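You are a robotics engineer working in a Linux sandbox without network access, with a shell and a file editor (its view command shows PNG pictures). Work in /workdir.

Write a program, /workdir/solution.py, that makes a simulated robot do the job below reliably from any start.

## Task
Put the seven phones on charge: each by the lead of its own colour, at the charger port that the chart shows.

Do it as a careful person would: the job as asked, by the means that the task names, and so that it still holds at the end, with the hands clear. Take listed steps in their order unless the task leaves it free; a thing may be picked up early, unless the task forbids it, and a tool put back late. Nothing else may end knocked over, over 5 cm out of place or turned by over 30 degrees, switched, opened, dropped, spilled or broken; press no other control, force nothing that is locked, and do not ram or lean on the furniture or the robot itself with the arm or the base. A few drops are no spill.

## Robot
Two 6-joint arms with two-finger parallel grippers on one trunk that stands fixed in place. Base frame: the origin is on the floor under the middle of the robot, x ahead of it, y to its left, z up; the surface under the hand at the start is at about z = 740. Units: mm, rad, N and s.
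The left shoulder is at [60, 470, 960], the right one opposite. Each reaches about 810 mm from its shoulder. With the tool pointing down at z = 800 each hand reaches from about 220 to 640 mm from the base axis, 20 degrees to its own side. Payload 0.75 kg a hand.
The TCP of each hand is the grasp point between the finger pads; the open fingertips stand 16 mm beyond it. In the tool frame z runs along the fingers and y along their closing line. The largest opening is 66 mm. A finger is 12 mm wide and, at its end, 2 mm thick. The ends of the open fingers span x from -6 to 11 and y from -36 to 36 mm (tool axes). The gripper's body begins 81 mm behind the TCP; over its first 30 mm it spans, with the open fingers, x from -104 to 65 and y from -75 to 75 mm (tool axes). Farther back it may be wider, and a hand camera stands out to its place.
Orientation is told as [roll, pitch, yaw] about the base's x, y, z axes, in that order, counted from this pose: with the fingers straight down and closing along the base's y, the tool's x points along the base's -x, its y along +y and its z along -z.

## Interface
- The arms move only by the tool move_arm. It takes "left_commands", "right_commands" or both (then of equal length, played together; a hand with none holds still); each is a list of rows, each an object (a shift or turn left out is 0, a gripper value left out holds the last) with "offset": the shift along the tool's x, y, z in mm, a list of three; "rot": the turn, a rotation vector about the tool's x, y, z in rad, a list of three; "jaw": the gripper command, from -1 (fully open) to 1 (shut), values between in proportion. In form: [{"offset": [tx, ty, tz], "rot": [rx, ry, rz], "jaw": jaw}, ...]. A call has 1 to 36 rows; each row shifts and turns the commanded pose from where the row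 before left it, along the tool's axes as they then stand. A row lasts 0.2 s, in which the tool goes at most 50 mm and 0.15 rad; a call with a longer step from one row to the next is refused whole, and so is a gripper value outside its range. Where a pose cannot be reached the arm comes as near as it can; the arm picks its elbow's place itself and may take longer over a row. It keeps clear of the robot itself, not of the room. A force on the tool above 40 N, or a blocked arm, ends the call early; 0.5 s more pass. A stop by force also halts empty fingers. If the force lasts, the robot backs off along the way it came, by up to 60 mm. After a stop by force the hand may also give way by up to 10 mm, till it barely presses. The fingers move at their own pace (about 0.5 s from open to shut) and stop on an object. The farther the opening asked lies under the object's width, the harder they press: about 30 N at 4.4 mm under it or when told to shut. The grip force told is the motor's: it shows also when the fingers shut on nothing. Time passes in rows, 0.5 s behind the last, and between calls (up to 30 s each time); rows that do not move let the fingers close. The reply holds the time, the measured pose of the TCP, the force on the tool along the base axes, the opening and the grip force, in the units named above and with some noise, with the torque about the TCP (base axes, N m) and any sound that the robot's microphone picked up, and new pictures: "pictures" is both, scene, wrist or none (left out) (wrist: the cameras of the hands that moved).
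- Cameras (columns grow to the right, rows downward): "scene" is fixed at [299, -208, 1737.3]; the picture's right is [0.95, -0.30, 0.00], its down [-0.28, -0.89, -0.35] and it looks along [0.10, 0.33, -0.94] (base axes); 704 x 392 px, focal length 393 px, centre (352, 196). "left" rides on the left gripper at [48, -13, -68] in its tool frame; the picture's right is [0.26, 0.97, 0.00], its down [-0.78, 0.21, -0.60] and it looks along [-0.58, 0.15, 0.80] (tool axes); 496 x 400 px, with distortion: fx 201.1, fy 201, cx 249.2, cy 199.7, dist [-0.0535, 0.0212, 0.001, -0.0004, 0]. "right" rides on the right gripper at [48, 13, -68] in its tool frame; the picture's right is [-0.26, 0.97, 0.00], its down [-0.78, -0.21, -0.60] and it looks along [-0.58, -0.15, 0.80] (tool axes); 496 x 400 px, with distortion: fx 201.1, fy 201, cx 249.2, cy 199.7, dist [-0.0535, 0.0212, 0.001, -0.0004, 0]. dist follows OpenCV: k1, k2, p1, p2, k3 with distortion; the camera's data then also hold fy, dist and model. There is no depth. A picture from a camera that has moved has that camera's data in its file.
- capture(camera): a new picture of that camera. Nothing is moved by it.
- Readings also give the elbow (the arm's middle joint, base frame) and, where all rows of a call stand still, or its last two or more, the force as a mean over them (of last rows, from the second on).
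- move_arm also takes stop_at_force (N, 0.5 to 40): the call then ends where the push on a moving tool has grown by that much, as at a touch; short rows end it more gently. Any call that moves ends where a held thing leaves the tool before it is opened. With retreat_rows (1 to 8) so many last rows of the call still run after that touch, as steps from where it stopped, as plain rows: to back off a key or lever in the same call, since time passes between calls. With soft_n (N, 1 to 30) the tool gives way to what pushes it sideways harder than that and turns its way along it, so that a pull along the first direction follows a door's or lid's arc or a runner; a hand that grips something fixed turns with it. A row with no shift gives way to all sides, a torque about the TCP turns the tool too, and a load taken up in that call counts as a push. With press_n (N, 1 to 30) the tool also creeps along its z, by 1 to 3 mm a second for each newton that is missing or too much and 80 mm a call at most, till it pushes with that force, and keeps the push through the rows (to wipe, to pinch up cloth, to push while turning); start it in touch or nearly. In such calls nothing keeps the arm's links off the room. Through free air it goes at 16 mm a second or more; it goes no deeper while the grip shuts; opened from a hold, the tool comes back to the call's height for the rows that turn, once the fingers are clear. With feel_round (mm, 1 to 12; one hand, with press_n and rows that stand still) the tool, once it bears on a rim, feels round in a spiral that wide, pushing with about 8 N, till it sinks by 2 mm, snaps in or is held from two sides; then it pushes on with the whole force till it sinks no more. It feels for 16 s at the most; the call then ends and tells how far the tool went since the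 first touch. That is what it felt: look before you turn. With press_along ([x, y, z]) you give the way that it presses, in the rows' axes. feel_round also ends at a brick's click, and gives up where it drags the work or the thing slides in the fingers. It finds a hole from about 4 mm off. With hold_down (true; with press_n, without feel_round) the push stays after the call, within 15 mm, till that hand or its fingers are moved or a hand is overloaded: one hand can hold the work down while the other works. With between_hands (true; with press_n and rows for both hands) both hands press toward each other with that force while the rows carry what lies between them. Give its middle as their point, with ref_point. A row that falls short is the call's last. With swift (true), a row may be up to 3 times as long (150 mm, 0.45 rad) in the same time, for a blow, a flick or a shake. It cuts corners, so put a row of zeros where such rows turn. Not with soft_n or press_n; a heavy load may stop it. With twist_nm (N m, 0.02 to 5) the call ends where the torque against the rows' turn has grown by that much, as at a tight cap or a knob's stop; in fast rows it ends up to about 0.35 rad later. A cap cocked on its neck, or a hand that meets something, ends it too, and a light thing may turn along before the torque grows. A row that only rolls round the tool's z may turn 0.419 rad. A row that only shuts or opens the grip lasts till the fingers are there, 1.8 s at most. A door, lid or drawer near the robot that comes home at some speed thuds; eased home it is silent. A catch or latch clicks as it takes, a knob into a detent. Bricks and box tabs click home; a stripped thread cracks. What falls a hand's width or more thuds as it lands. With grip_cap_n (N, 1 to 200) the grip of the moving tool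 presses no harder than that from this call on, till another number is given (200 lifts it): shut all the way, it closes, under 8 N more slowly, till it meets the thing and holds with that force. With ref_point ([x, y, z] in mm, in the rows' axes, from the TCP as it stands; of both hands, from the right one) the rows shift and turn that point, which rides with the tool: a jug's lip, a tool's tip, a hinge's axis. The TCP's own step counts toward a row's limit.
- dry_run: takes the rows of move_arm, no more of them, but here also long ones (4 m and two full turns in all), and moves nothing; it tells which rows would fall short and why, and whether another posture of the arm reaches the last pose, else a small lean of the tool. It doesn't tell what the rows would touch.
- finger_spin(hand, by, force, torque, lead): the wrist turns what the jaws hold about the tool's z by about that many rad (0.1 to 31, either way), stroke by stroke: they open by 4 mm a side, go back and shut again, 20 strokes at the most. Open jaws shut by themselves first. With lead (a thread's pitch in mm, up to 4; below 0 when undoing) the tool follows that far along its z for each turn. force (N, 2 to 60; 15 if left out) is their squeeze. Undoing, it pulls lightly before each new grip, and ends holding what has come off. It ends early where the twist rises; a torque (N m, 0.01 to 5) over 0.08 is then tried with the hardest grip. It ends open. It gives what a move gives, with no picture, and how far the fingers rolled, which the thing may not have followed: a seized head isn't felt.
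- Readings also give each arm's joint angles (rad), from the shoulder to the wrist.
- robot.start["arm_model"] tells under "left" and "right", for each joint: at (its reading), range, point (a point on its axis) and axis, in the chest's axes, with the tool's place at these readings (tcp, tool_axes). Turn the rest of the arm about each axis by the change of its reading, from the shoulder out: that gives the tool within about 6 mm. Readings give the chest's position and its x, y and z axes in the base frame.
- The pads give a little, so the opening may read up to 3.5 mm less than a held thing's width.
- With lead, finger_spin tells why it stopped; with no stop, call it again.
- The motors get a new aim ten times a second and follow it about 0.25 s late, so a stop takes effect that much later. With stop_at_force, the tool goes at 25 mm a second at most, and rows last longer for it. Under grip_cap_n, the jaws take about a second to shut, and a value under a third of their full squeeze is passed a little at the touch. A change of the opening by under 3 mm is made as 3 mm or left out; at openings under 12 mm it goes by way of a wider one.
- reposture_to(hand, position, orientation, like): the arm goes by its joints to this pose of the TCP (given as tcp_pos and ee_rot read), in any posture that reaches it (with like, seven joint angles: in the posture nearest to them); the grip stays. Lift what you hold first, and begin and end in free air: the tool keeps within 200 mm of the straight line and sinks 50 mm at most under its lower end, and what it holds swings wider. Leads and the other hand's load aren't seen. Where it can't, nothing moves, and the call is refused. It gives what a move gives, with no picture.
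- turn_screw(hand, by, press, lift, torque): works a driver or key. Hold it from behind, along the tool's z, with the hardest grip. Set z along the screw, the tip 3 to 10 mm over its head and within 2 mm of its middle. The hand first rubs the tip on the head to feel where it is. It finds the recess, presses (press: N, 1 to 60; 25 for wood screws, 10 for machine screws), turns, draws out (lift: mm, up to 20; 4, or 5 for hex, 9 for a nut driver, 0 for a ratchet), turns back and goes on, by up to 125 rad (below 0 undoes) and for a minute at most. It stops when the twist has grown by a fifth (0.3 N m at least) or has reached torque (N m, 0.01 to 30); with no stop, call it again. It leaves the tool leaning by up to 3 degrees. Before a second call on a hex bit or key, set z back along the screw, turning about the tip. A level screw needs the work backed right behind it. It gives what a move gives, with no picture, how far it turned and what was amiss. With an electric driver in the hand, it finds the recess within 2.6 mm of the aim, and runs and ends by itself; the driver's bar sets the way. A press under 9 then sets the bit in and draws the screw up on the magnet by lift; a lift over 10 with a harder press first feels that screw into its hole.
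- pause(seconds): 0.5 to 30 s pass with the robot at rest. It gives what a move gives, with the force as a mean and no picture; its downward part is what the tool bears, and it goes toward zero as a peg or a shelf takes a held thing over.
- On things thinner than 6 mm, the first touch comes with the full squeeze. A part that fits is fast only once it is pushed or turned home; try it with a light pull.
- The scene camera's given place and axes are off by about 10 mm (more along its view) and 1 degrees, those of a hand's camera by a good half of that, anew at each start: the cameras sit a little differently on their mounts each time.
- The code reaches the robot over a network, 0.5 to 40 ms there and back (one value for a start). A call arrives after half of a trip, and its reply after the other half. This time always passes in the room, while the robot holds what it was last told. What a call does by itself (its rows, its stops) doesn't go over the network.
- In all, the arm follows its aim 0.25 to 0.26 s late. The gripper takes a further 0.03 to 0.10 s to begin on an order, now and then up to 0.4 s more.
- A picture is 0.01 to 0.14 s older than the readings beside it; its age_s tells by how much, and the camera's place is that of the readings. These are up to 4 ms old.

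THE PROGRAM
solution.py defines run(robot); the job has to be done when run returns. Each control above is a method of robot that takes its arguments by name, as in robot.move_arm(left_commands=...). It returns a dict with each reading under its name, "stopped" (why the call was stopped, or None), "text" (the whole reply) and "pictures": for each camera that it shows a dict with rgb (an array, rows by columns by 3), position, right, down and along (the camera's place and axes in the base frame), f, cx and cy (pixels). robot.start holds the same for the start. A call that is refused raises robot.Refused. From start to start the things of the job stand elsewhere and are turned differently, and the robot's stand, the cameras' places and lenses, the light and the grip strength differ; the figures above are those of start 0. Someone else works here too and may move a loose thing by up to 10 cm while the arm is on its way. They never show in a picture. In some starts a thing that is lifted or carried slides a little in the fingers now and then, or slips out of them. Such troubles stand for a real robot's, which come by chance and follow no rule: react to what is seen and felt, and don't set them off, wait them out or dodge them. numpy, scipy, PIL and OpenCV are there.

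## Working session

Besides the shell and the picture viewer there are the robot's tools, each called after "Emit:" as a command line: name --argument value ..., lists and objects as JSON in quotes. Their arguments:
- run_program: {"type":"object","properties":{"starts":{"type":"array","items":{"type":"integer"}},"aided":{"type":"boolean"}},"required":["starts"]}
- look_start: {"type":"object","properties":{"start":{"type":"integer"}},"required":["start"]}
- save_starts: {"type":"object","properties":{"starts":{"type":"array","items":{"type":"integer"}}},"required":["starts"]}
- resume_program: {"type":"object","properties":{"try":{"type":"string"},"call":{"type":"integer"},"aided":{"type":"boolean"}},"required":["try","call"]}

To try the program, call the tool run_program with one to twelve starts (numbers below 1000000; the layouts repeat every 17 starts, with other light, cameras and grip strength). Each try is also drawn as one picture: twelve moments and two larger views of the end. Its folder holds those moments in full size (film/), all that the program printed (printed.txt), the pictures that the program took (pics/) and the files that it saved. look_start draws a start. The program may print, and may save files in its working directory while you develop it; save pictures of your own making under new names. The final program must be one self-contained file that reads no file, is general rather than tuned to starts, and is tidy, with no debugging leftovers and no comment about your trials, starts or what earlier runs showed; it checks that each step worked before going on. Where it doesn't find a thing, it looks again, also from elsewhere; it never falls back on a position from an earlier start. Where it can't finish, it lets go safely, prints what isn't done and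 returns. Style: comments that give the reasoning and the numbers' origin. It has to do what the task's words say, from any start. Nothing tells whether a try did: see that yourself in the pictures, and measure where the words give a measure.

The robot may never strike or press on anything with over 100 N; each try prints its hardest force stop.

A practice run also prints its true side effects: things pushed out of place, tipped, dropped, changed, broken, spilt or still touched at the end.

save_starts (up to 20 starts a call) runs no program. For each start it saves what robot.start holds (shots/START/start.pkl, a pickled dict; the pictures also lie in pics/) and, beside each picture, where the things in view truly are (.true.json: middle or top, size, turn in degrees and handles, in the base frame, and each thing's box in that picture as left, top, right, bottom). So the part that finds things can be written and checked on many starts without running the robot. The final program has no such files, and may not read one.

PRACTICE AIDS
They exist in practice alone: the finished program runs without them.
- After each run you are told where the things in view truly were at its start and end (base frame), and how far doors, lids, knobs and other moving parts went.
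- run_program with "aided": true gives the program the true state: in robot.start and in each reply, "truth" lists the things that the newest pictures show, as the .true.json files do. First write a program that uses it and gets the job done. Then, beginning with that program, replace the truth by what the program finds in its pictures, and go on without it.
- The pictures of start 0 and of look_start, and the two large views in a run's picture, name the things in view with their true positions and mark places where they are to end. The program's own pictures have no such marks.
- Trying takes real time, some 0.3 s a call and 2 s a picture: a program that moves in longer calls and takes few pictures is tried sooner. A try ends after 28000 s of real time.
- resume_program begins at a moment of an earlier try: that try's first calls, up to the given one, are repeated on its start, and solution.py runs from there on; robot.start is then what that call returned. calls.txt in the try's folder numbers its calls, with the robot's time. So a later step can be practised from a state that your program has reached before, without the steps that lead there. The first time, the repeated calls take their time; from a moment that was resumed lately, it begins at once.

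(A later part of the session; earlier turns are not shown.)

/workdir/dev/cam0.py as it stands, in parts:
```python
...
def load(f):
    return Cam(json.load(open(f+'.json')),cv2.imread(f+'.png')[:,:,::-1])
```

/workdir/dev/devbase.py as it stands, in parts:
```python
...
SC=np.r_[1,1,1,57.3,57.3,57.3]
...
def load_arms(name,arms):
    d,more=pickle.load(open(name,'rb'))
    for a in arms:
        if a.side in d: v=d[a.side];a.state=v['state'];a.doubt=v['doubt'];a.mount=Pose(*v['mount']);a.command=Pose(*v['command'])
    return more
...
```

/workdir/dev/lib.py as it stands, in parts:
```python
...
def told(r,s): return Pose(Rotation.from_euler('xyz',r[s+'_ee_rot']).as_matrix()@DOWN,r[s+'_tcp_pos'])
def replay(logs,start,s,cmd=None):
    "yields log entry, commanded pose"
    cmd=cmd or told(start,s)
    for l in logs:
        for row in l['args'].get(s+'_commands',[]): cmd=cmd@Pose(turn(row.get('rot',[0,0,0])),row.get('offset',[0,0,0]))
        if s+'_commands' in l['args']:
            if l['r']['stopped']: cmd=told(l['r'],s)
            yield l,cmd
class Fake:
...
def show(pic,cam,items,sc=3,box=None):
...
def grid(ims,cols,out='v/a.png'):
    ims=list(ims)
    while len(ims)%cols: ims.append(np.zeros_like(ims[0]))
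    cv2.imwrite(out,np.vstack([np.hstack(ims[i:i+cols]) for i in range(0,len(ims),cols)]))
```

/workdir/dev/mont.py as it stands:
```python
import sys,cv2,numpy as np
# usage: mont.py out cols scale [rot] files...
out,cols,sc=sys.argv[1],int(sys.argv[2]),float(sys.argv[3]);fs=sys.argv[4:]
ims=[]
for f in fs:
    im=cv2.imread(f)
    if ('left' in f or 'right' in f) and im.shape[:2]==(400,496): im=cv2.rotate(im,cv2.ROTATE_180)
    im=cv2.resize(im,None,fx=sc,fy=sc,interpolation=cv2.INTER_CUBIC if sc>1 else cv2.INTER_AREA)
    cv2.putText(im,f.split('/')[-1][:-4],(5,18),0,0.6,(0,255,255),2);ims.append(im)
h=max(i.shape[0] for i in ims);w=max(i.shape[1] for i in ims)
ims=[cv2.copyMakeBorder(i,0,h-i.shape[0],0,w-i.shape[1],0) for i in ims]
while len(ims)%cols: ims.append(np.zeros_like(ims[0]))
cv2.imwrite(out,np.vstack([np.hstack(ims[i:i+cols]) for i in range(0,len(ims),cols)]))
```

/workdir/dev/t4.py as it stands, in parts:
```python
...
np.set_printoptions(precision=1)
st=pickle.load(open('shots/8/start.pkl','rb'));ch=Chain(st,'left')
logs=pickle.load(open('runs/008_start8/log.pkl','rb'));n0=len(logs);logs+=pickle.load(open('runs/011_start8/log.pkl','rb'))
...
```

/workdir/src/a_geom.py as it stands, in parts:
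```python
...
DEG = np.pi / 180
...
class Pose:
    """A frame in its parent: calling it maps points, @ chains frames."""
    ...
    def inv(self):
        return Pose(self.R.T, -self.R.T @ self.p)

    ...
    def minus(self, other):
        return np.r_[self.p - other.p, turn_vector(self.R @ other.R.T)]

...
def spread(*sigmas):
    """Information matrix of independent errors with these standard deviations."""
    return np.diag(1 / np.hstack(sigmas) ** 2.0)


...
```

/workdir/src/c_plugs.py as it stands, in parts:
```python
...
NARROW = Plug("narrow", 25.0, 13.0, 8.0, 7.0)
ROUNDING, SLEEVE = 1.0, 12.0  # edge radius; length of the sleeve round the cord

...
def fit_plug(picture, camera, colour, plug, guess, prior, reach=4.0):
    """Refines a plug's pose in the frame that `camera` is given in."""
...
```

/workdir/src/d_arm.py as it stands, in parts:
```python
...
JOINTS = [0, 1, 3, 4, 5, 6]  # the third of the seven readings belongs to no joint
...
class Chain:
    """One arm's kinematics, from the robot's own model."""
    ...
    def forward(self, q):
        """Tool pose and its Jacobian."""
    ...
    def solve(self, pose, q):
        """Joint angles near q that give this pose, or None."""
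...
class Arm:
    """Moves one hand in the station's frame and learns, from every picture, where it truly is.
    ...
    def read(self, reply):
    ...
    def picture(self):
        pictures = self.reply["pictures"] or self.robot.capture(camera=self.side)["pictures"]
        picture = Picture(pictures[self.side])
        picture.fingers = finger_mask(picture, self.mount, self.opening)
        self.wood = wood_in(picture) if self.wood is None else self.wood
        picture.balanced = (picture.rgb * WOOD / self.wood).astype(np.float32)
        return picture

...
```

```bash
cd /workdir; cat src/d_arm.py; cat dev/mk.sh dev/devbase.py dev/e1.py dev/lib.py
```

```text
# ---------------------------------------------------------------- the arms

DOWN = np.diag([-1.0, 1.0, -1.0])  # the tool's axes with the fingers straight down
JOINTS = [0, 1, 3, 4, 5, 6]  # the third of the seven readings belongs to no joint


def aim(point, lean, heading=0.0):
    """A hand pose whose fingers lean forward from straight down and face along `heading`."""
    return Pose(turn(heading * Z) @ turn(-lean * Y) @ DOWN, point)


class Chain:
    """One arm's kinematics, from the robot's own model."""

    def __init__(self, start, side):
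        model = start["arm_model"][side]
        chest = np.array(start["chest position"])
        self.at = np.array(model["at"])[JOINTS]
        self.limits = np.array(model["range"])[JOINTS]
        self.points = np.array(model["point"])[JOINTS] + chest
        self.axes = unit(np.array(model["axis"])[JOINTS])
        self.tool = Pose(Rotation.from_matrix(np.array(model["tool_axes"]).T).as_matrix(), model["tcp"] + chest)

    def forward(self, q):
        """Tool pose and its Jacobian."""
        link, points, axes = Pose(), [], []
        for point, axis, R in zip(self.points, self.axes, turn(self.axes * (q - self.at)[:, None])):
            points.append(link(point))
            axes.append(link.R @ axis)
            link = link @ Pose(R, point - R @ point)
        tool = link @ self.tool
        return tool, np.vstack([np.cross(axes, tool.p - np.array(points)).T, np.array(axes).T])

    def solve(self, pose, q):
        """Joint angles near q that give this pose, or None."""
        q = np.array(q)
        for _ in range(40):
            tool, J = self.forward(q)
            step = np.linalg.lstsq(J, pose.minus(tool), rcond=None)[0]
            if abs(step).max() < 1e-6:
                return q if ((q > self.limits[:, 0]) & (q < self.limits[:, 1])).all() else None
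            q += step * min(1, 0.3 / abs(step).max())
        return None


class Arm:
    """Moves one hand in the station's frame and learns, from every picture, where it truly is.

    A Kalman filter holds the station's place in the base frame (x, y, z, yaw), the six joints'
    zero errors, what is left of the camera mount's error, and a small local error (gear play)
    that fades as the hand moves on.
    """
    STATIC = np.r_[100, 100, 4, 0.2, np.array([1.2, 0.6, 0.6, 3.5, 2, 3.5]) * DEG, [0.7] * 3, [0.3 * DEG] * 3]
    LOCAL = np.r_[[0.5] * 3, [0.15 * DEG] * 3]

    def __init__(self, robot, side):
        self.robot, self.side = robot, side
        self.sign = 1 if side == "left" else -1
        self.chain = Chain(robot.start, side)
        self.mount = nominal_mount(side)
        self.state = np.r_[500.0, 100.0, TABLE_Z, np.zeros(19)]  # a rough middle of the table
        self.doubt = np.diag(np.r_[self.STATIC, self.LOCAL] ** 2)
        self.q = self.wood = None
        self.read(robot.start)
        self.command = self.told

    def read(self, reply):
        def own(name):
            return np.array(reply[f"{self.side}_{name}"], float)
        q = own("joint angles")[JOINTS]
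        if self.q is not None:
            keep = np.r_[np.ones(16), np.full(6, np.exp(-abs(q - self.q).sum() / 0.3))]
            self.state *= keep
            self.doubt = self.doubt * np.outer(keep, keep) + np.diag(np.r_[np.zeros(16), self.LOCAL ** 2] * (1 - keep ** 2))
        self.q, self.reply = q, reply
        self.told = Pose(Rotation.from_euler("xyz", own("ee_rot")).as_matrix() @ DOWN, own("tcp_pos"))
        self.opening, self.force = float(own("opening")), own("force")

    @staticmethod
    def station_in_base(state):
        return Pose(turn(state[3] * Z), state[:3])

    def camera_at(self, q, state):
        tool = self.chain.forward(q + state[4:10])[0]
        return (self.station_in_base(state).inv() @ tool @ self.mount.moved(state[10:16])).moved(state[16:])

    @property
    def camera(self):
        return self.camera_at(self.q, self.state)

    @property
    def hand(self):
        return self.camera @ self.mount.inv()

    def joints_for(self, hand, near=None):
        """The readings at which the fingers would truly have this pose, or None."""
        camera = (hand @ self.mount).moved(-self.state[16:])
        tool = self.station_in_base(self.state) @ camera @ self.mount.moved(self.state[10:16]).inv()
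        q = self.chain.solve(tool, self.q if near is None else near)
        return None if q is None else q - self.state[4:10]

    # ---- seeing

    def picture(self):
        pictures = self.reply["pictures"] or self.robot.capture(camera=self.side)["pictures"]
        picture = Picture(pictures[self.side])
        picture.fingers = finger_mask(picture, self.mount, self.opening)
        self.wood = wood_in(picture) if self.wood is None else self.wood
        picture.balanced = (picture.rgb * WOOD / self.wood).astype(np.float32)
        return picture

    def camera_slopes(self):
        camera = self.camera
        return slopes(lambda step: self.camera_at(self.q, self.state + step).minus(camera), len(self.state))

    def learn(self, fit):
        """Takes in a measured camera pose."""
        before = self.state
        noise = np.linalg.inv(fit.information + spread([1e3] * 3, [10] * 3))
        for _ in range(3):
            H = self.camera_slopes()
            gain = self.doubt @ H.T @ np.linalg.inv(H @ self.doubt @ H.T + noise)
            self.state = before + gain @ (fit.pose.minus(self.camera) + H @ (self.state - before))
        self.doubt = self.doubt - gain @ H @ self.doubt

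    def locate(self, picture, afresh=False, covered=0):
        """Matches the station to the picture and learns from it. Returns the fit, or None."""
        hidden = cv2.dilate(picture.fingers | covered, np.ones((7, 7)))

        def usable(camera, edges, uv):
            return ~behind_charger(camera.p, edges.points) & (sample(hidden, uv) == 0)

        H = self.camera_slopes()
        doubt = H @ self.doubt @ H.T
        if afresh:
            guesses = search_station(picture, self.told @ self.mount, hidden)
            prior = spread([20] * 3, [3 * DEG] * 3)
        else:
            draws = np.random.default_rng(0).multivariate_normal(np.zeros(6), doubt, 12)
            guesses = [self.camera] + [self.camera.moved(1.5 * draw) for draw in draws]
            prior = np.linalg.inv(9 * doubt)
        fits = []
        for guess in guesses:
            fits.append(fit_edges([(picture, picture.value, STATION, usable)], guess, prior, (5, 4, 3, 2, 2, 1.5, 1.5)))
            if fits[-1].share > 0.8 and not afresh:
                break
        # A right match seats over 80 % of the edges that leads do not cover, a wrong one under half.
        fit = max(fits, key=lambda f: len(f.seated), default=None)
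        if fit is None or fit.share < 0.55 or len(fit.seated) < 25:
            return None
        self.learn(fit)
        return fit

    # ---- moving

    def rows_to(self, pose, pace=35.0, count=1):
        """Rows that take the command straight to this base-frame pose at `pace` mm a row."""
        start, change, rows = self.command, pose.minus(self.command), []
        count = max(count, int(np.ceil(max(np.linalg.norm(change[:3]) / pace, np.linalg.norm(change[3:]) / 0.12))))
        for k in range(1, count + 1):
            # The robot keeps only tenths of a millimetre of a row, so the rest is carried on.
            step = self.command.inv() @ start.moved(change * k / count)
            offset, rot = step.p.round(1), turn_vector(step.R).round(3)
            rows.append({"offset": offset.tolist(), "rot": rot.tolist()})
            self.command = self.command @ Pose(turn(rot), offset)
        return rows

    def play(self, rows, look=False, **options):
        for first in range(0, len(rows), 36):
            last = first + 36 >= len(rows)
            self.read(self.robot.move_arm(**{f"{self.side}_commands": rows[first:first + 36]}, **options,
                                          **({"pictures": "wrist"} if look and last else {})))
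            if self.reply["stopped"]:
                self.command = self.told
                return False
        return True

    def go(self, *hands, opening=None, pace=35.0, look=False, **options):
        """Through these hand poses, with the fingers going to `opening` on the way."""
        rows, q = [], self.q
        for hand in hands:
            q = self.joints_for(hand, q)
            if q is None:
                raise Trouble(f"the {self.side} hand cannot reach {hand.p.round()}")
            rows += self.rows_to(self.chain.forward(q)[0], pace)
        # A picture is older than its readings, so the arm must have come to rest before it.
        rows += [{} for _ in range(2)]
        if opening is not None:
            rows[0]["jaw"] = 1 - opening / 33
        return self.play(rows, look, **options)

    def grip(self, opening, look=False):
        return self.play([{"jaw": 1 - opening / 33}, {}], look)


class Trouble(Exception):
    """A step did not work out."""
#!/bin/bash
cd /workdir; cat src/[a-y]_*.py dev/devbase.py "$@" > solution.py; python -c "import ast;ast.parse(open('solution.py').read())"


import pickle, time, os, sys
np.set_printoptions(suppress=True, linewidth=200, precision=2)
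SC=np.r_[1,1,1,57.3,57.3,57.3]
LOG=[]
class Spy:
    """records every call"""
    def __init__(s,robot): s.robot=robot;s.start=robot.start;s.Refused=robot.Refused;s.n=0
    def __getattr__(s,name):
        f=getattr(s.robot,name)
        def g(**k):
            r=f(**k);s.n+=1;LOG.append(dict(n=s.n,name=name,args=k,r=r));return r
        return g
def say(a,tag,target=None):
    h=a.hand
    print(f'#{a.robot.n}',tag,a.side,'hand',h.p.round(2),'err',(h.minus(target)*SC).round(2) if target else '','cmd-told',(a.command.minus(a.told)*SC).round(1),'F',a.force,'op',a.opening,a.reply[a.side+'_grasp_force'],a.reply['stopped'])
def save_arms(name,arms,**more):
    pickle.dump(({a.side:dict(state=a.state,doubt=a.doubt,mount=(a.mount.R,a.mount.p),command=(a.command.R,a.command.p)) for a in arms},more),open(name,'wb'))
def load_arms(name,arms):
    d,more=pickle.load(open(name,'rb'))
    for a in arms:
        if a.side in d: v=d[a.side];a.state=v['state'];a.doubt=v['doubt'];a.mount=Pose(*v['mount']);a.command=Pose(*v['command'])
    return more
def dump(): pickle.dump(LOG,open('log.pkl','wb'))
def calib(a):
    p=[400,400,850] if a.side=='left' else [370,-150,850]
    a.play(a.rows_to(aim(p,-20*DEG))+[{}],True);shots=[(a.picture(),a.opening)]
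    a.grip(34,True);shots.append((a.picture(),a.opening))
    a.mount=fit_mount(a.side,shots);print(a.mount.minus(nominal_mount(a.side))*SC)
    rows=a.rows_to(aim([420,150 if a.side=='left' else 0,910],42*DEG));rows[0]['jaw']=-1
    a.play(rows+[{},{}],True);f=a.locate(a.picture(),afresh=True);print(len(f.seated),f.share,a.state[:4])
    y=75 if a.side=='left' else -100
    for h in [aim([-60,y,140],35*DEG),aim([-30,y+a.sign*50,115],30*DEG),aim([-80,y+a.sign*80,100],28*DEG,-a.sign*20*DEG),aim([-80,y-a.sign*40,90],35*DEG,a.sign*15*DEG),aim([-70,y,70],35*DEG)]:
        a.go(h,look=True);c=a.camera;f=a.locate(a.picture());print('  cal',f and (len(f.seated),round(f.share,2),(a.camera.minus(c)*SC).round(2)))
    print(a.state*np.r_[1,1,1,[57.3]*7,SC,SC])
def tru(r,name):
    for t in r.get('truth') or []:
        if t['name']==name: return t['centre'],t['yaw'],t['tilt']
def extra(r):
    return [l for l in r['text'].split('\n') if not l.startswith(('left','right','chest','clock'))]
def settle(a,h,n=4,tol=0.7):
    for k in range(n):
        e=h.minus(a.hand)
        if np.linalg.norm(e[:3])<tol: break
        e[:3]=a.station_in_base(a.state).R@e[:3]
        a.play(a.rows_to(a.command.moved(e))+[{}]);say(a,'  settle',h)
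def run(robot):
    robot=Spy(robot);L=Arm(robot,'left');R=Arm(robot,'right')
    R.play(R.rows_to(aim([300,-450,1000],0)))
    calib(L)
    tr={t['name']:t for l in LOG for t in (l['r'].get('truth') or [])};print(list(tr))
    t=tr['wide yellow plug'];S=L.station_in_base(L.state);c=S.inv()(t['centre']);hd=(t['yaw']+90)*DEG-L.state[3];print(t,c)
    P=Pose(turn(hd*Z),[c[0],c[1],4.5]);lean=35*DEG
    G=P@aim([-14,0,14.7],lean)
    L.go(G.shifted(50*Z),opening=36,look=True);L.locate(L.picture());say(L,'above',G.shifted(50*Z))
    L.go(G.shifted(15*Z),look=True,pace=15);L.locate(L.picture());say(L,'near',G.shifted(15*Z))
    settle(L,G.shifted(12*Z))
    L.play(L.rows_to(L.command.shifted(G.p-L.hand.p),4)+[{}],True);L.locate(L.picture());say(L,'down',G)
    settle(L,G)
    L.grip(0,True);say(L,'grip',G);held=L.hand.inv()@P
    L.go(G.shifted(50*Z),look=True,pace=15);L.locate(L.picture());say(L,'lift');print(L.reply.get('truth'))
    A=Pose(np.eye(3),port_place(3)-[18.5+15,0,0])@held.inv()
    L.go(A.shifted([-30,0,15]),A,look=True,pace=20);f=L.locate(L.picture());say(L,'front',A);print(f and (f.share,len(f.seated)))
    settle(L,A,6,.4);L.grip(0,True);f=L.locate(L.picture());say(L,'front',A)
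    save_arms('arms.pkl',[L,R],held=(held.R,held.p));dump()
import pickle,glob,time,sys
exec(''.join(open(f).read() for f in sorted(glob.glob('/workdir/src/[a-y]_*.py'))))
exec(open('/workdir/dev/devbase.py').read())
def told(r,s): return Pose(Rotation.from_euler('xyz',r[s+'_ee_rot']).as_matrix()@DOWN,r[s+'_tcp_pos'])
def replay(logs,start,s,cmd=None):
    "yields log entry, commanded pose"
    cmd=cmd or told(start,s)
    for l in logs:
        for row in l['args'].get(s+'_commands',[]): cmd=cmd@Pose(turn(row.get('rot',[0,0,0])),row.get('offset',[0,0,0]))
        if s+'_commands' in l['args']:
            if l['r']['stopped']: cmd=told(l['r'],s)
            yield l,cmd
class Fake:
    def __init__(s,start): s.start=start;s.n=0
def show(pic,cam,items,sc=3,box=None):
    im=cv2.resize(pic.rgb[:,:,::-1],None,fx=sc,fy=sc,interpolation=cv2.INTER_CUBIC).clip(0,255).astype(np.uint8)
    for plug,pose in items:
        e=plug_outline(plug,(pose.inv()@cam).p);uv=pic.pixels(cam.inv()(pose(e.points)))
        for u in uv: cv2.circle(im,(int((u[0]+.5)*sc),int((u[1]+.5)*sc)),1,(255,255,0) if plug is WIDE else (255,0,255),-1)
        u=pic.pixels(cam.inv()(pose([plug.tongue,0,0])));cv2.circle(im,(int((u[0]+.5)*sc),int((u[1]+.5)*sc)),2,(0,0,255),-1)
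    if box:
        u=pic.pixels(cam.inv()(items[0][1]([-12,0,0])));im=cv2.getRectSubPix(im,(box*sc,box*sc),(float(u[0]*sc),float(u[1]*sc)))
    return im[::-1,::-1].copy()
def grid(ims,cols,out='v/a.png'):
    ims=list(ims)
    while len(ims)%cols: ims.append(np.zeros_like(ims[0]))
    cv2.imwrite(out,np.vstack([np.hstack(ims[i:i+cols]) for i in range(0,len(ims),cols)]))
```

```bash
cd /workdir; cat dev/e2.py; cat runs/008_start8/printed.txt | cut -c1-260; cat runs/008_start8/calls.txt | tail -15 | cut -c1-200; ls runs/008_start8 runs/008_start8/pics; cat runs/011_start8/printed.txt | cut -c1-260 | head -50
```

```text
def run(robot):
    robot=Spy(robot);L=Arm(robot,'left');R=Arm(robot,'right')
    m=load_arms('/workdir/runs/008_start8/arms.pkl',[L,R])
    home=L.command.shifted([-50,0,40])
    for d in (X,-Y,Z,-Z):
        L.play(L.rows_to(home.shifted(-30*d)));L.play(L.rows_to(home,10)+[{}]*3)
        for k in range(24): L.play(L.rows_to(L.command.shifted(.3*d))+[{}]*3)
    for pace in (30,10,3,1):
        for k in range(5):
            L.play(L.rows_to(home.shifted([-30-k*1.3,0,0])));L.play(L.rows_to(home,pace)+[{}]*3)
    dump()
[-12.21   4.56  11.56  -0.38  -0.49  -0.03]
557 0.9703832752613241 [520.93 101.53 742.15   0.02]
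  cal (511, np.float64(0.97), array([ 0.62,  0.62,  0.77, -0.25, -0.17,  0.09]))
  cal (412, np.float64(0.95), array([ 1.46, -0.64,  0.47, -0.12,  0.03,  0.04]))
  cal (225, np.float64(0.97), array([ 0.86, -0.41,  0.19, -0.02,  0.2 , -0.14]))
  cal (343, np.float64(0.97), array([ 0.2 ,  0.07, -0.55,  0.06, -0.13,  0.07]))
  cal (226, np.float64(0.97), array([ 0.67,  0.32,  0.22,  0.08, -0.08,  0.17]))
[520.67  98.77 742.17   0.66  -0.09   0.28  -0.53  -2.71  -1.     1.86  -0.04   0.06  -0.23  -0.09  -0.39  -0.02   0.35   0.29   0.13   0.05  -0.03   0.11]
['red lead', 'wide red plug', 'narrow red plug', 'white lead', 'wide white plug', 'narrow white plug', 'green lead', 'wide green plug', 'narrow green plug', 'yellow lead', 'wide yellow plug', 'narrow yellow plug', 'blue lead', 'wide blue plug', 'narrow blue pl
{'name': 'wide yellow plug', 'centre': [463.0, 148.0, 744.0], 'size': [17.0, 9.0, 37.0], 'yaw': -88.0, 'tilt': 90, 'foot_top_z': [740.0, 749.0]} [-57.09  49.89   1.83]
#10 above left hand [-70.64  53.57  70.65] err [ 0.45  4.    1.45 -0.03 -0.37  0.42] cmd-told [-0.6 -4.3 -1.6  0.   0.4 -0.4] F [-4.3  5.8  2.3] op 36.0 0.0 None
#11 near left hand [-71.25  52.27  35.76] err [-0.16  2.7   1.56  0.24  0.03 -0.33] cmd-told [ 0.  -2.2 -1.8 -0.1  0.   0.3] F [-4.4  4.4  2.2] op 36.0 0.0 None
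#12   settle left hand [-70.45  50.56  30.4 ] err [ 0.64  0.99 -0.8   0.15 -0.03  0.02] cmd-told [-1.3 -3.7 -1.8 -0.3  0.1  0.3] F [-3.6  5.1  2.8] op 36.0 0.1 None
#13   settle left hand [-69.22  49.66  31.75] err [ 1.87  0.1   0.55  0.05 -0.21  0.15] cmd-told [-3.  -3.6 -1.6 -0.4  0.3  0.1] F [-4.7  5.4  3.2] op 36.0 0.0 None
#14   settle left hand [-69.22  49.66  31.75] err [ 1.87  0.1   0.55 -0.02 -0.21  0.25] cmd-told [-4.9 -3.6 -2.1 -0.4  0.6 -0.1] F [-1.6  2.3  1.5] op 36.0 0.0 None
#15   settle left hand [-70.54  48.4   31.29] err [ 0.55 -1.16  0.09 -0.36  0.02  0.39] cmd-told [-5.3 -2.4 -2.3  0.   0.5 -0.5] F [-0.7  1.1  0.9] op 36.0 0.0 None
#16 down left hand [-70.8   48.28  21.52] err [ 0.29 -1.28  2.32 -0.39  0.03 -0.02] cmd-told [-5.7 -1.  -4.8 -0.1  0.7 -0.1] F [0.8 1.3 3.2] op 36.0 0.1 None
#17   settle left hand [-71.12  48.39  19.75] err [-0.03 -1.17  0.55 -0.12 -0.14 -0.14] cmd-told [-6.  -0.6 -5.2  0.2  0.7 -0.1] F [-0.5  1.1  3.3] op 35.8 0.1 None
#18   settle left hand [-71.21  48.65  18.88] err [-0.12 -0.92 -0.32 -0.15 -0.13  0.01] cmd-told [-6.1  0.5 -5.7  0.3  1.  -0.1] F [ 0.6 -0.8  3.3] op 36.0 0.0 None
#19   settle left hand [-71.21  48.65  18.88] err [-0.12 -0.92 -0.32 -0.15 -0.13  0.01] cmd-told [-6.   1.4 -5.4  0.4  1.2 -0.1] F [ 0.5 -0.1  3.3] op 35.8 0.1 None
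#20   settle left hand [-70.96  48.23  20.09] err [ 0.13 -1.33  0.89 -0.14 -0.1  -0.  ] cmd-told [-5.7  1.9 -5.   0.4  1.  -0. ] F [1.5 0.2 3. ] op 36.3 1.2 None
#21 grip left hand [-70.8   49.6   19.57] err [ 0.29  0.04  0.37  0.01 -0.03  0.02] cmd-told [-5.7  1.9 -5.   0.4  1.  -0. ] F [ 1.  -2.9  5.3] op 15.8 27.9 None
#22 lift left hand [-69.34  50.54  63.23] err  cmd-told [-1.5 -1.2  6.3 -0.8  0.   0.1] F [ 5.6 -5.6 -3.8] op 15.8 28.1 None
[{'name': 'red lead', 'centre': [250.0, 216.0, 742.0], 'corners': [[331.0, 243.0, 744.0], [305.0, 281.0, 744.0], [185.0, 197.0, 742.0], [208.0, 166.0, 742.0]], 'top_z': 744.0}, {'name': 'wide red plug', 'centre': [326.0, 295.0, 744.0], 'size': [17.0, 9.0, 37.0
#23 front left hand [-48.19  46.34  37.58] err [-0.98  0.31  2.35  0.28 -0.29  0.01] cmd-told [ 0.8 -0.7 -1.7 -0.4  0.3 -0.1] F [-4.8  4.5  2.4] op 15.8 28.2 None
(np.float64(0.7647058823529411), 65)
#24   settle left hand [-48.17  45.97  35.62] err [-0.96 -0.06  0.38 -0.13  0.03 -0.05] cmd-told [ 1.8 -0.3 -2.1 -0.1  0.3 -0.1] F [-5.   4.3  2.3] op 15.8 27.5 None
#25   settle left hand [-46.35  46.59  34.67] err [ 0.87  0.56 -0.56 -0.16  0.04  0.02] cmd-told [ 1.1 -1.  -1.8  0.   0.1  0. ] F [-6.3  4.8  3.2] op 15.8 28.3 None
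#26   settle left hand [-46.23  46.74  35.09] err [ 0.99  0.7  -0.14  0.02  0.14  0.08] cmd-told [-0.  -1.5 -1.6 -0.   0.  -0.2] F [-5.4  5.2  1.7] op 15.8 28.3 None
#27   settle left hand [-46.23  46.74  35.09] err [ 0.99  0.7  -0.14  0.02  0.14  0.08] cmd-told [-1.1 -2.1 -1.4 -0.  -0.1 -0.2] F [-3.8  5.1  2.3] op 15.8 27.9 None
#28   settle left hand [-44.47  46.56  36.34] err [ 2.75  0.53  1.1  -0.01 -0.49  0.06] cmd-told [-3.9 -2.8 -2.4 -0.1  0.5 -0.3] F [-1.8  2.5  2.5] op 15.8 27.8 None
#29   settle left hand [-45.75  45.17  35.91] err [ 1.47 -0.86  0.67 -0.33 -0.27  0.13] cmd-told [-5.7 -2.6 -3.1  0.3  0.7 -0.6] F [ 0.8 -0.2  1.4] op 15.8 28.2 None
#30 front left hand [-45.56  45.08  35.59] err [ 1.65 -0.95  0.36 -0.46 -0.25  0.15] cmd-told [-5.5 -2.5 -3.   0.3  0.7 -0.6] F [ 1.6 -0.8  0.4] op 15.8 28.0 None
16 26.1 s move_arm
17 27.1 s move_arm
18 28.1 s move_arm
19 29.0 s move_arm
20 30.0 s move_arm
21 31.1 s move_arm
22 32.9 s move_arm
23 34.6 s move_arm
24 35.7 s move_arm
25 36.7 s move_arm
26 37.6 s move_arm
27 38.6 s move_arm
28 39.5 s move_arm
29 40.5 s move_arm
30 41.4 s move_arm
runs/008_start8:
arms.pkl
calls.txt
film
film.png
log.pkl
pics
printed.txt
solution.py

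runs/008_start8/pics:
000_left.json
000_left.png
000_right.json
000_right.png
000_scene.json
000_scene.png
002_left.json
002_left.png
003_left.json
003_left.png
005_left.json
005_left.png
006_left.json
006_left.png
008_left.json
008_left.png
009_left.json
009_left.png
010_left.json
010_left.png
012_left.json
012_left.png
013_left.json
013_left.png
014_left.json
014_left.png
020_left.json
020_left.png
026_left.json
026_left.png
027_left.json
027_left.png
029_left.json
029_left.png
037_left.json
037_left.png
```

View /workdir/start0/pics/000_scene.png

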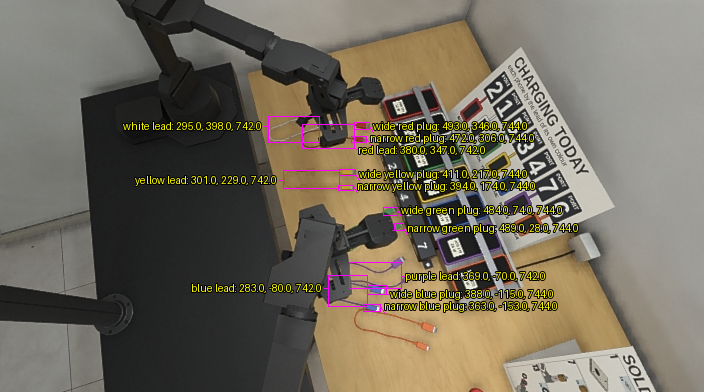

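```bash
cd /workdir; python dev/mont.py v/a.png 2 2 runs/008_start8/pics/014_left.png runs/008_start8/pics/026_left.png runs/008_start8/pics/029_left.png runs/008_start8/pics/037_left.png; python -c "
import pickle
L=pickle.load(open('runs/008_start8/log.pkl','rb'))
print(L[-1]['r']['text'])
print(L[-1]['r'].keys())
"
```

```text
clock: 41.4
left_tcp_pos: [468.2, 147.7, 774.4]
left_ee_rot: [0.007, -0.583, 0.025]
left_force: [1.6, -0.8, 0.4]
left_mean force: [1.56, -1.12, 0.92]
left_ft_torque: [0.02, 0.01, 0.09]
left_opening: 15.8
left_grasp_force: 28.0
left_joint angles: [0.831, 0.675, 0.0, 1.7, -0.915, 0.559, 1.599]
left_elbow: [217.9, 296.9, 1157.0]
right_tcp_pos: [298.6, -449.4, 997.0]
right_ee_rot: [0.016, 0.002, -0.002]
right_force: [0.6, 0.0, -0.2]
right_mean force: [1.01, 0.6, 0.32]
right_ft_torque: [-0.02, 0.05, -0.1]
right_opening: 65.9
right_grasp_force: 0.0
right_joint angles: [0.073, -0.372, 0.0, 2.157, 0.016, 1.356, 0.07]
right_elbow: [7.0, -474.0, 1261.0]
left joints allow a turn about the tool's z of: [4.538, -1.396]
chest position: [0.0, -0.1, 960.2]
chest axes: [[1.0, 0.0, 0.0], [0.0, 1.0, 0.0], [0.0, 0.0, 1.0]]
dict_keys(['stopped', 'text', 'clock', 'left_tcp_pos', 'left_ee_rot', 'left_force', 'left_mean force', 'left_ft_torque', 'left_opening', 'left_grasp_force', 'left_joint angles', 'left_elbow', 'right_tcp_pos', 'right_ee_rot', 'right_force', 'right_mean force', 'right_ft_torque', 'right_opening', 'right_grasp_force', 'right_joint angles', 'right_elbow', "left joints allow a turn about the tool's z of", 'chest position', 'chest axes', 'truth', 'pictures'])
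```

View /workdir/v/a.png

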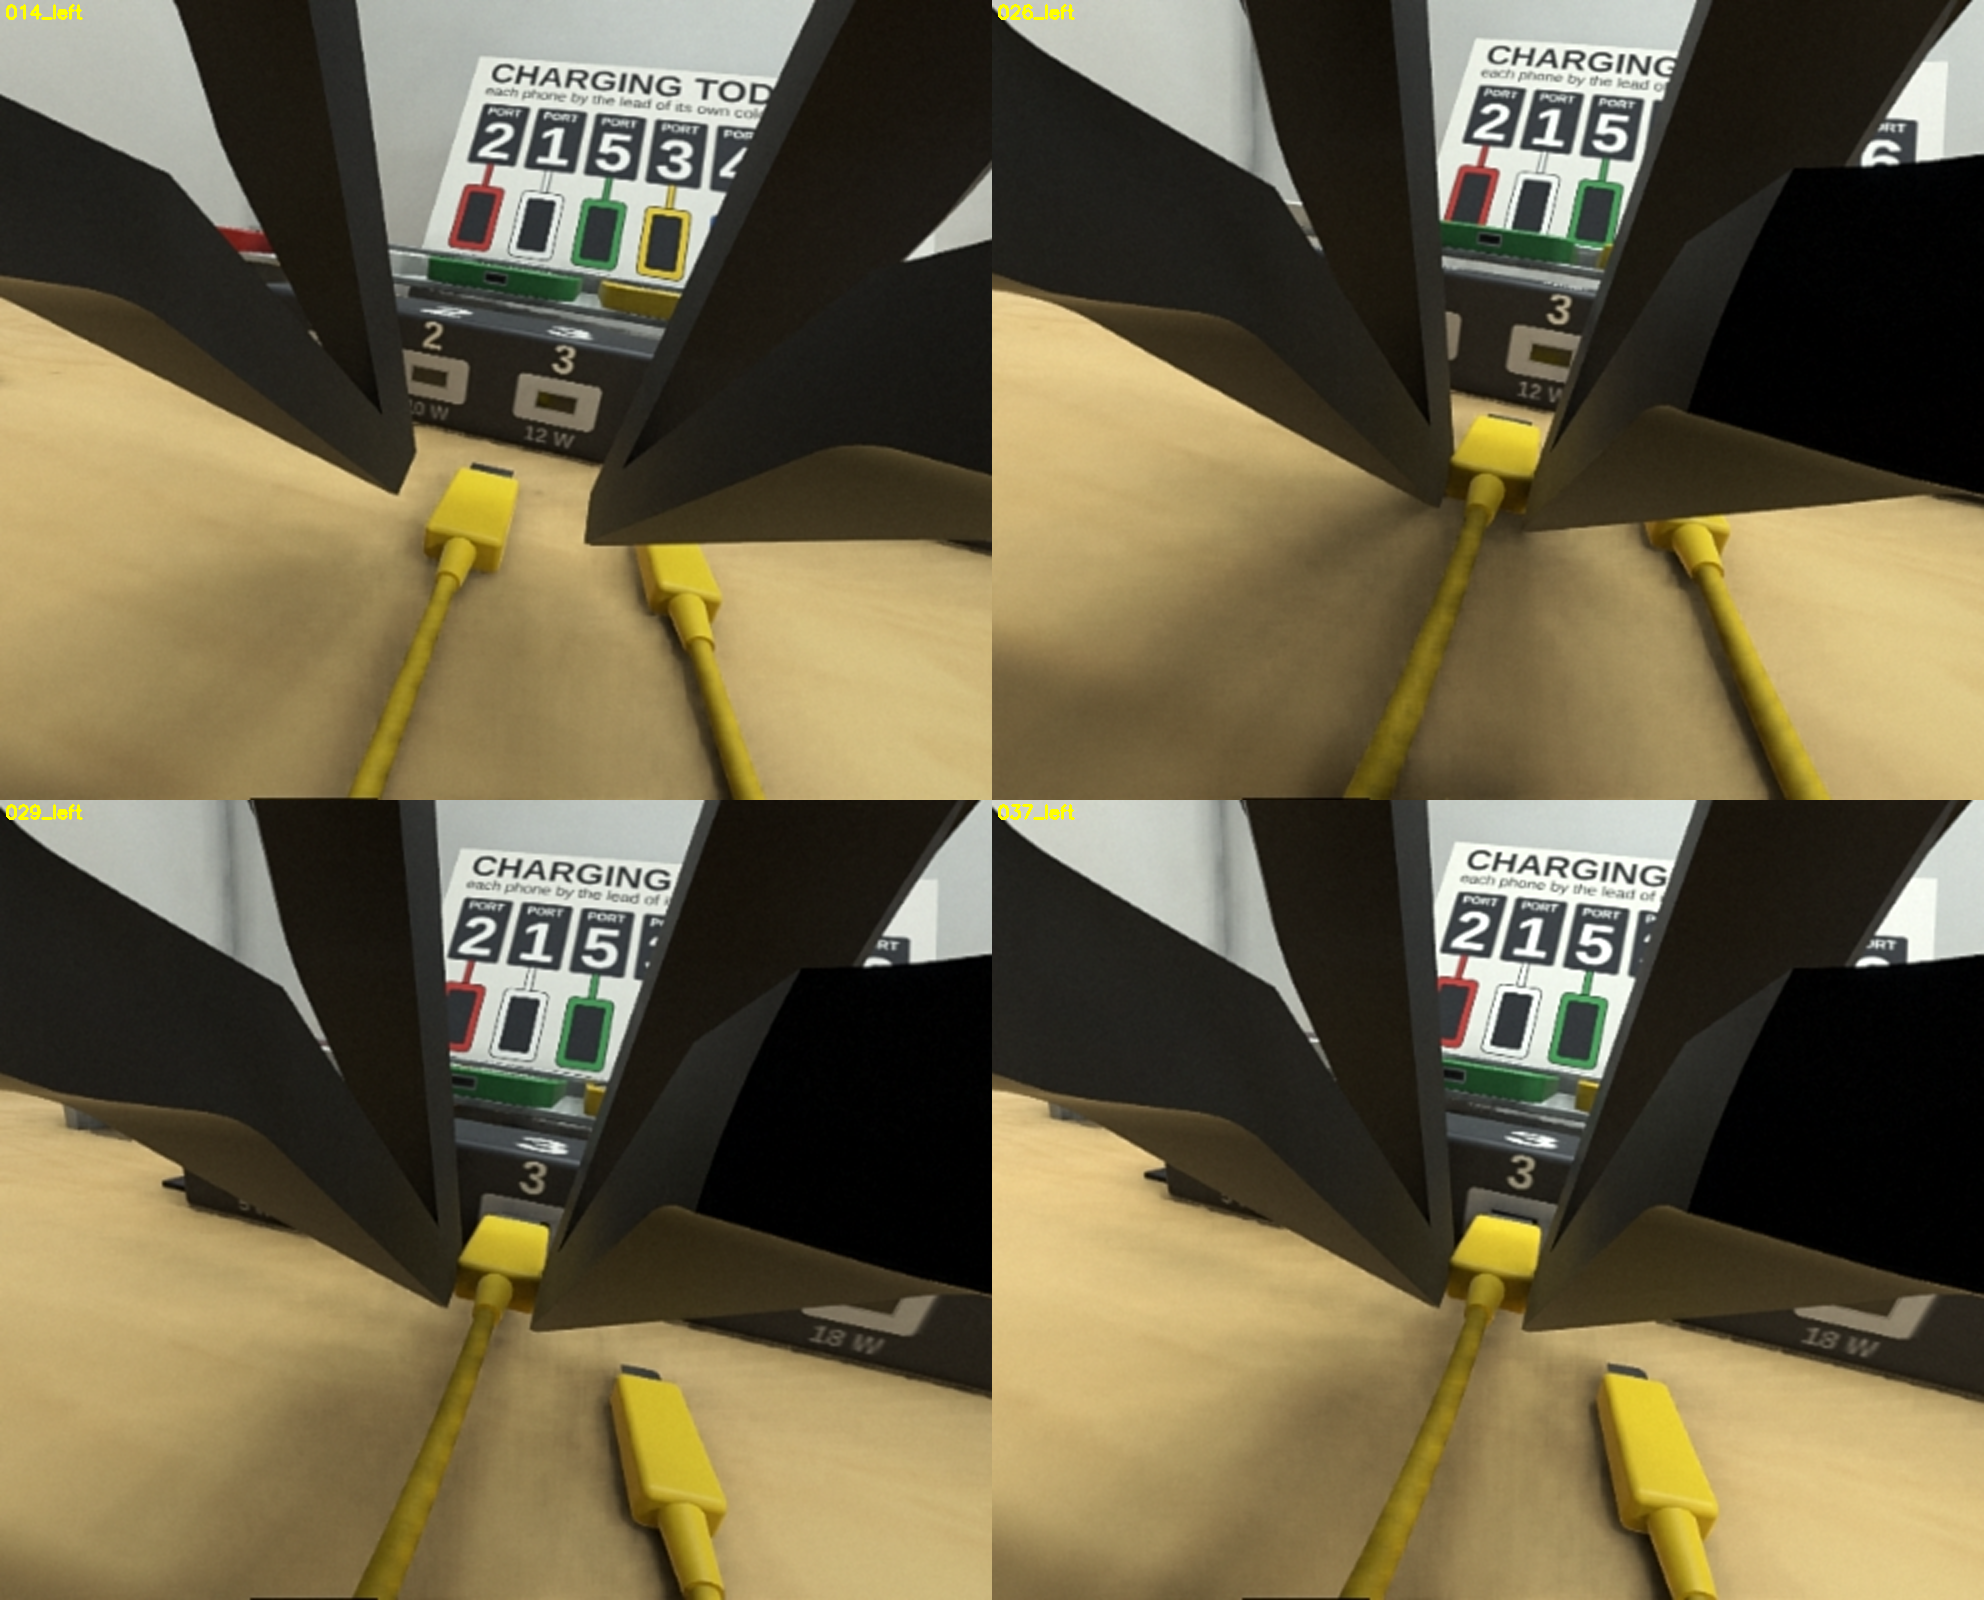

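```bash
cd /workdir; sed -i 's/^WIDE = .*/WIDE = Plug("wide", 27.3, 16.4, 8.75, 9.0)/; s/^NARROW = .*/NARROW = Plug("narrow", 25.5, 12.7, 8.0, 6.5)/; s/^ROUNDING, SLEEVE = 1.0, 12.0/ROUNDING, SLEEVE = 1.15, 10.0/' src/c_plugs.py
cat > dev/t8.py <<'E'
exec(open('/workdir/dev/lib.py').read())
start=pickle.load(open('shots/8/start.pkl','rb'))
ch=Chain(start,'left')
d,_=pickle.load(open('runs/008_start8/arms.pkl','rb'))
E=[];T=[];tag=[]
for run in ('008','009','010','011'):
    logs=pickle.load(open(f'runs/{run}_start8/log.pkl','rb'))
    for l,cmd in replay(logs,start,'left',None if run=='008' else Pose(*d['left']['command'])):
        r=l['r']
        if any(k in l['args'] for k in('press_n','soft_n')) or r['stopped']: print(run,'break',l['n']);break
        q=np.array(r['left_joint angles'])[JOINTS];t=told(r,'left');qq=ch.solve(t,q);qc=ch.solve(cmd,q)
        J=ch.forward(q)[1];F=np.array(r.get('left_mean force',r['left_force']));M=np.array(r['left_ft_torque'])
        E.append(qc-qq);T.append(-(J[:3].T@F/1000+J[3:].T@M));tag.append(run)
E=np.array(E);T=np.array(T);tag=np.array(tag)
for j in range(6):
    A=np.c_[E[:,j],np.ones(len(E))];c=np.linalg.lstsq(A,T[:,j],rcond=None)[0]
    print(j,c,(A@c-T[:,j]).std(),E[:,j].min()*1e3,E[:,j].max()*1e3)
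m=(tag=='009')|(tag=='010')
print(np.c_[E[m]*1e3,T[m]])
E
python dev/t8.py; cat runs/009_start8/printed.txt | cut -c1-200 | head -30
```

```text
009 break 12
010 break 1
0 [48.31 -0.04] 0.5781613935565761 -60.84889357473067 12.257811774635474
1 [44.87 -0.12] 0.7185173357474898 -26.97927890773372 16.6682767194794
2 [168.48  -0.95] 0.8135133951676217 -42.06947426778584 26.796114647274827
3 [15.54 -0.35] 0.41110939716803163 -19.84024488724623 23.882918095635475
4 [38.67 -0.22] 0.9592399885296586 -20.99008437045513 3.951901316006645
5 [4.15 0.01] 0.03754219757930904 -22.063386236535145 12.776156592157362
[[  2.45   7.07 -10.43  18.47   3.08 -16.82   0.79  -0.64  -2.19  -0.32  -1.    -0.02]
 [ -3.3    5.38  -6.27   9.59  -2.37 -11.35   0.53  -0.39  -2.42  -0.42  -1.11  -0.06]
 [ -9.26   7.   -12.05  11.06  -2.22 -15.09  -0.24  -0.01  -2.64  -0.53  -1.11  -0.04]
 [-15.36   6.55 -15.62   3.13  -3.38 -10.83  -0.86  -1.19  -4.56  -0.93  -1.56  -0.02]
 [-22.54   3.53 -17.99   0.66  -3.81 -13.5   -2.02  -0.97  -4.93  -1.15  -1.55  -0.01]
 [-30.     3.96 -23.47  -1.91  -6.12 -15.32  -2.08  -1.04  -5.82  -1.33  -1.95  -0.02]
 [-36.54   1.87 -27.69  -6.67  -6.3  -14.94  -2.73  -1.91  -6.81  -1.6   -2.16  -0.02]
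 [-43.84   0.35 -31.8   -8.07  -9.24 -17.77  -2.66  -2.25  -7.75  -1.81  -2.56  -0.05]
 [-49.61  -2.04 -34.9  -13.18 -10.72 -14.33  -3.03  -2.92  -8.5   -2.    -2.74  -0.06]
 [-55.1   -1.3  -38.61 -18.83 -16.38 -15.21  -3.17  -2.39  -9.4   -2.21  -3.32  -0.07]
 [-60.85   0.15 -42.07 -19.84 -20.99 -15.63  -4.37  -2.01 -10.17  -2.52  -3.68  -0.07]]
0 tip [-13.95  -1.11  -0.03] cmd-told [-0.6 -2.4 -1.8  0.   0.4 -0.1] F [-4.1  5.2  1.1] None [] ([488.0, 136.0, 760.0], -88.0, 90)
1 tip [-12.24  -3.4   -1.04] cmd-told [ 1.2 -0.2 -1.6 -0.1  0.3 -0. ] F [-5.6  5.7  2. ] None [] ([490.0, 133.0, 759.0], -88.0, 90)
2 tip [-10.67  -4.77  -1.52] cmd-told [ 4.3  0.9 -0.9 -0.2  0.1  0.2] F [-7.9  5.7  3.3] None [] ([491.0, 132.0, 759.0], -89.0, 90)
3 tip [-10.86  -5.72  -3.86] cmd-told [ 8.   2.2  0.8 -0.3 -0.3  0.4] F [-12.4   7.9   2.7] None [] ([491.0, 131.0, 757.0], -89.0, 90)
4 tip [-10.52  -7.38  -6.54] cmd-told [11.6  4.1  3.2 -0.4 -0.5  0.5] F [-15.4   7.5   3.9] None [] ([491.0, 129.0, 755.0], -89.0, 90)
5 tip [-10.87  -9.33  -7.57] cmd-told [15.7  5.4  4.7 -0.6 -0.8  0.7] F [-17.9   9.5   4.9] None [] ([491.0, 128.0, 753.0], -89.0, 90)
6 tip [-10.21 -10.59  -9.9 ] cmd-told [19.7  6.8  7.3 -0.7 -1.2  0.9] F [-20.3   9.8   4.1] None [] ([491.0, 127.0, 751.0], -90.0, 92)
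7 tip [-10.24 -11.37 -12.86] cmd-told [23.6  8.1  9.4 -1.  -1.5  1. ] F [-22.4  11.7   4.6] None [] ([492.0, 126.0, 750.0], -90.0, 94)
8 tip [ -9.97 -12.52 -15.93] cmd-told [27.2  9.3 11.9 -1.2 -1.9  1.3] F [-24.1  12.2   4. ] None [] ([492.0, 125.0, 748.0], -90.0, 98)
9 tip [ -9.04 -13.61 -16.6 ] cmd-told [30.6  9.9 13.  -1.4 -2.3  1.2] F [-27.7  14.9   6.7] None [] ([492.0, 124.0, 748.0], -90.0, 99)
10 tip [ -8.43 -14.36 -17.27] cmd-told [33.5 11.  13.4 -1.7 -2.4  1.3] F [-32.2  15.6   8.9] None [] ([492.0, 123.0, 748.0], -90.0, 99)
11 tip [ -7.53 -15.08 -16.92] cmd-told [0. 0. 0. 0. 0. 0.] F [-0.8  0.8  3.5] stopped in row 3 (left hand): the force on the tool passed its limit at 40 N (the readings are from after the stop); the c
```

```bash
cd /workdir; sed -i "s/cmd=cmd@Pose(turn(row.get('rot',\[0,0,0\])),row.get('offset',\[0,0,0\]))/cmd=cmd@Pose(turn(np.round(row.get('rot',[0,0,0]),3)),np.round(row.get('offset',[0,0,0]),1))/" dev/lib.py; grep -n "cmd=cmd@" dev/lib.py
cat > dev/t8.py <<'E'
exec(open('/workdir/dev/lib.py').read())
start=pickle.load(open('shots/8/start.pkl','rb'))
ch=Chain(start,'left')
E=[];T=[];tag=[];c0=None
for run in ('008','009','011'):
    logs=pickle.load(open(f'runs/{run}_start8/log.pkl','rb'))
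    for l,cmd in replay(logs,start,'left',c0):
        r=l['r']
        if any(k in l['args'] for k in('press_n','soft_n')) or r['stopped']: print(run,'break',l['n']);break
        q=np.array(r['left_joint angles'])[JOINTS];t=told(r,'left');qq=ch.solve(t,q);qc=ch.solve(cmd,q)
        J=ch.forward(q)[1];F=np.array(r.get('left_mean force',r['left_force']));M=np.array(r['left_ft_torque'])
        E.append(qc-qq);T.append(-(J[:3].T@F/1000+J[3:].T@M));tag.append(run)
    if run=='008': c0=cmd
E=np.array(E);T=np.array(T);tag=np.array(tag)
im=np.full((700,1050,3),255,np.uint8)
for j in range(6):
    A=np.c_[E[:,j],np.ones(len(E))];c=np.linalg.lstsq(A,T[:,j],rcond=None)[0]
    print(j,c,(A@c-T[:,j]).std(),E[:,j].min()*1e3,E[:,j].max()*1e3,T[:,j].min(),T[:,j].max())
    for e,t,g in zip(E[:,j],T[:,j],tag):
        cv2.circle(im,(int(j%3*350+10+330*(e-E[:,j].min())/np.ptp(E[:,j])),int(j//3*350+340-330*(t-T[:,j].min())/np.ptp(T[:,j]))),2,{'008':(0,0,255),'009':(0,150,0),'011':(255,0,0)}[g],-1)
cv2.imwrite('v/a.png',im)
E
python dev/t8.py
```

```text
9:        for row in l['args'].get(s+'_commands',[]): cmd=cmd@Pose(turn(np.round(row.get('rot',[0,0,0]),3)),np.round(row.get('offset',[0,0,0]),1))
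009 break 12
0 [53.45  0.06] 0.5493157815662526 -63.380994577471924 9.71718894850737 -4.370067794667397 1.0614621077805324
1 [49.23 -0.12] 0.6998315429488945 -25.33966766466811 9.53757049581827 -2.920342976774031 2.2072103270060746
2 [205.14  -0.66] 0.6171543211452307 -38.63886402987515 17.887577422464716 -10.166845185121685 2.400898716647344
3 [20.86 -0.46] 0.39867492131171195 -19.17593793829264 27.283005279811977 -2.5211839932783398 0.45237664250008675
4 [65.91  0.04] 0.937572774625317 -26.13012292921846 3.2341185948092654 -3.677555806425879 1.5165851957382772
5 [4.8  0.02] 0.036383008180760235 -26.697662390969878 12.329997331008924 -0.13146933059477647 0.13035486921974423
```

View /workdir/v/a.png

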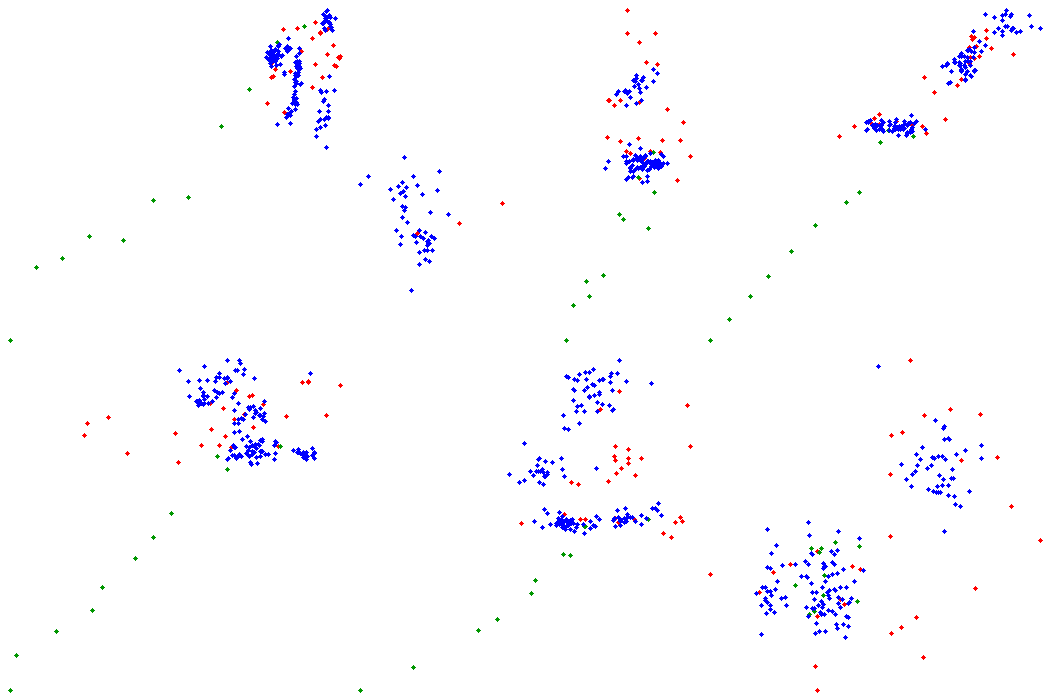

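```bash
cd /workdir; cat > dev/t9.py <<'E'
exec(open('/workdir/dev/lib.py').read())
start=pickle.load(open('shots/8/start.pkl','rb'))
L=Arm(Fake(start),'left');m=load_arms('runs/008_start8/arms.pkl',[L])
logs=pickle.load(open('runs/008_start8/log.pkl','rb'))
held=Pose(*m['held']);held=held@Pose(np.eye(3),[10.5+18.5-9,0,0])
ims=[]
for l in logs:
    if l['n']==2: L.read(l['r']);L.picture()
    if l['n']>=21 and l['r']['pictures']:
        L.read(l['r']);p=L.picture()
        t=time.time()
        f=fit_plug(p,L.mount,'yellow',WIDE,held,spread(4,.3,4,1*DEG,5*DEG,1*DEG))
        print(l['n'],f.share,len(f.seated),f.pose.p,f.pose([9,0,0]),(held.inv()@f.pose).minus(Pose())*SC,time.time()-t)
        C=np.linalg.inv(f.information+spread(4,.3,4,1*DEG,5*DEG,1*DEG));print(np.sqrt(np.diag(C))*SC)
        ims.append(show(p,L.mount,[(WIDE,f.pose)],6,90))
grid(ims,4)
E
python dev/t9.py
```

```text
21 0.9459459459459459 35 [-18.     0.16  29.76] [-25.3    0.26  35.03] [-1.89  0.2   1.03 -0.11  0.78  0.67] 0.09174013137817383
[0.9  0.26 1.29 0.78 1.15 0.63]
22 0.918918918918919 34 [-17.8    0.25  28.61] [-25.15   0.38  33.79] [-2.72  0.29  1.86  0.34  0.16  0.88] 0.07797884941101074
[0.9  0.26 1.26 0.8  1.12 0.62]
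23 1.0 37 [-17.38   0.3   28.47] [-24.62   0.49  33.8 ] [-3.15  0.34  1.73 -0.2   1.35  1.27] 0.0780329704284668
[0.89 0.26 1.27 0.77 1.07 0.59]
30 1.0 37 [-17.58   0.25  28.64] [-24.86   0.42  33.94] [-2.88  0.3   1.71 -0.19  1.02  1.09] 0.07506084442138672
[0.89 0.26 1.27 0.78 1.08 0.59]
```

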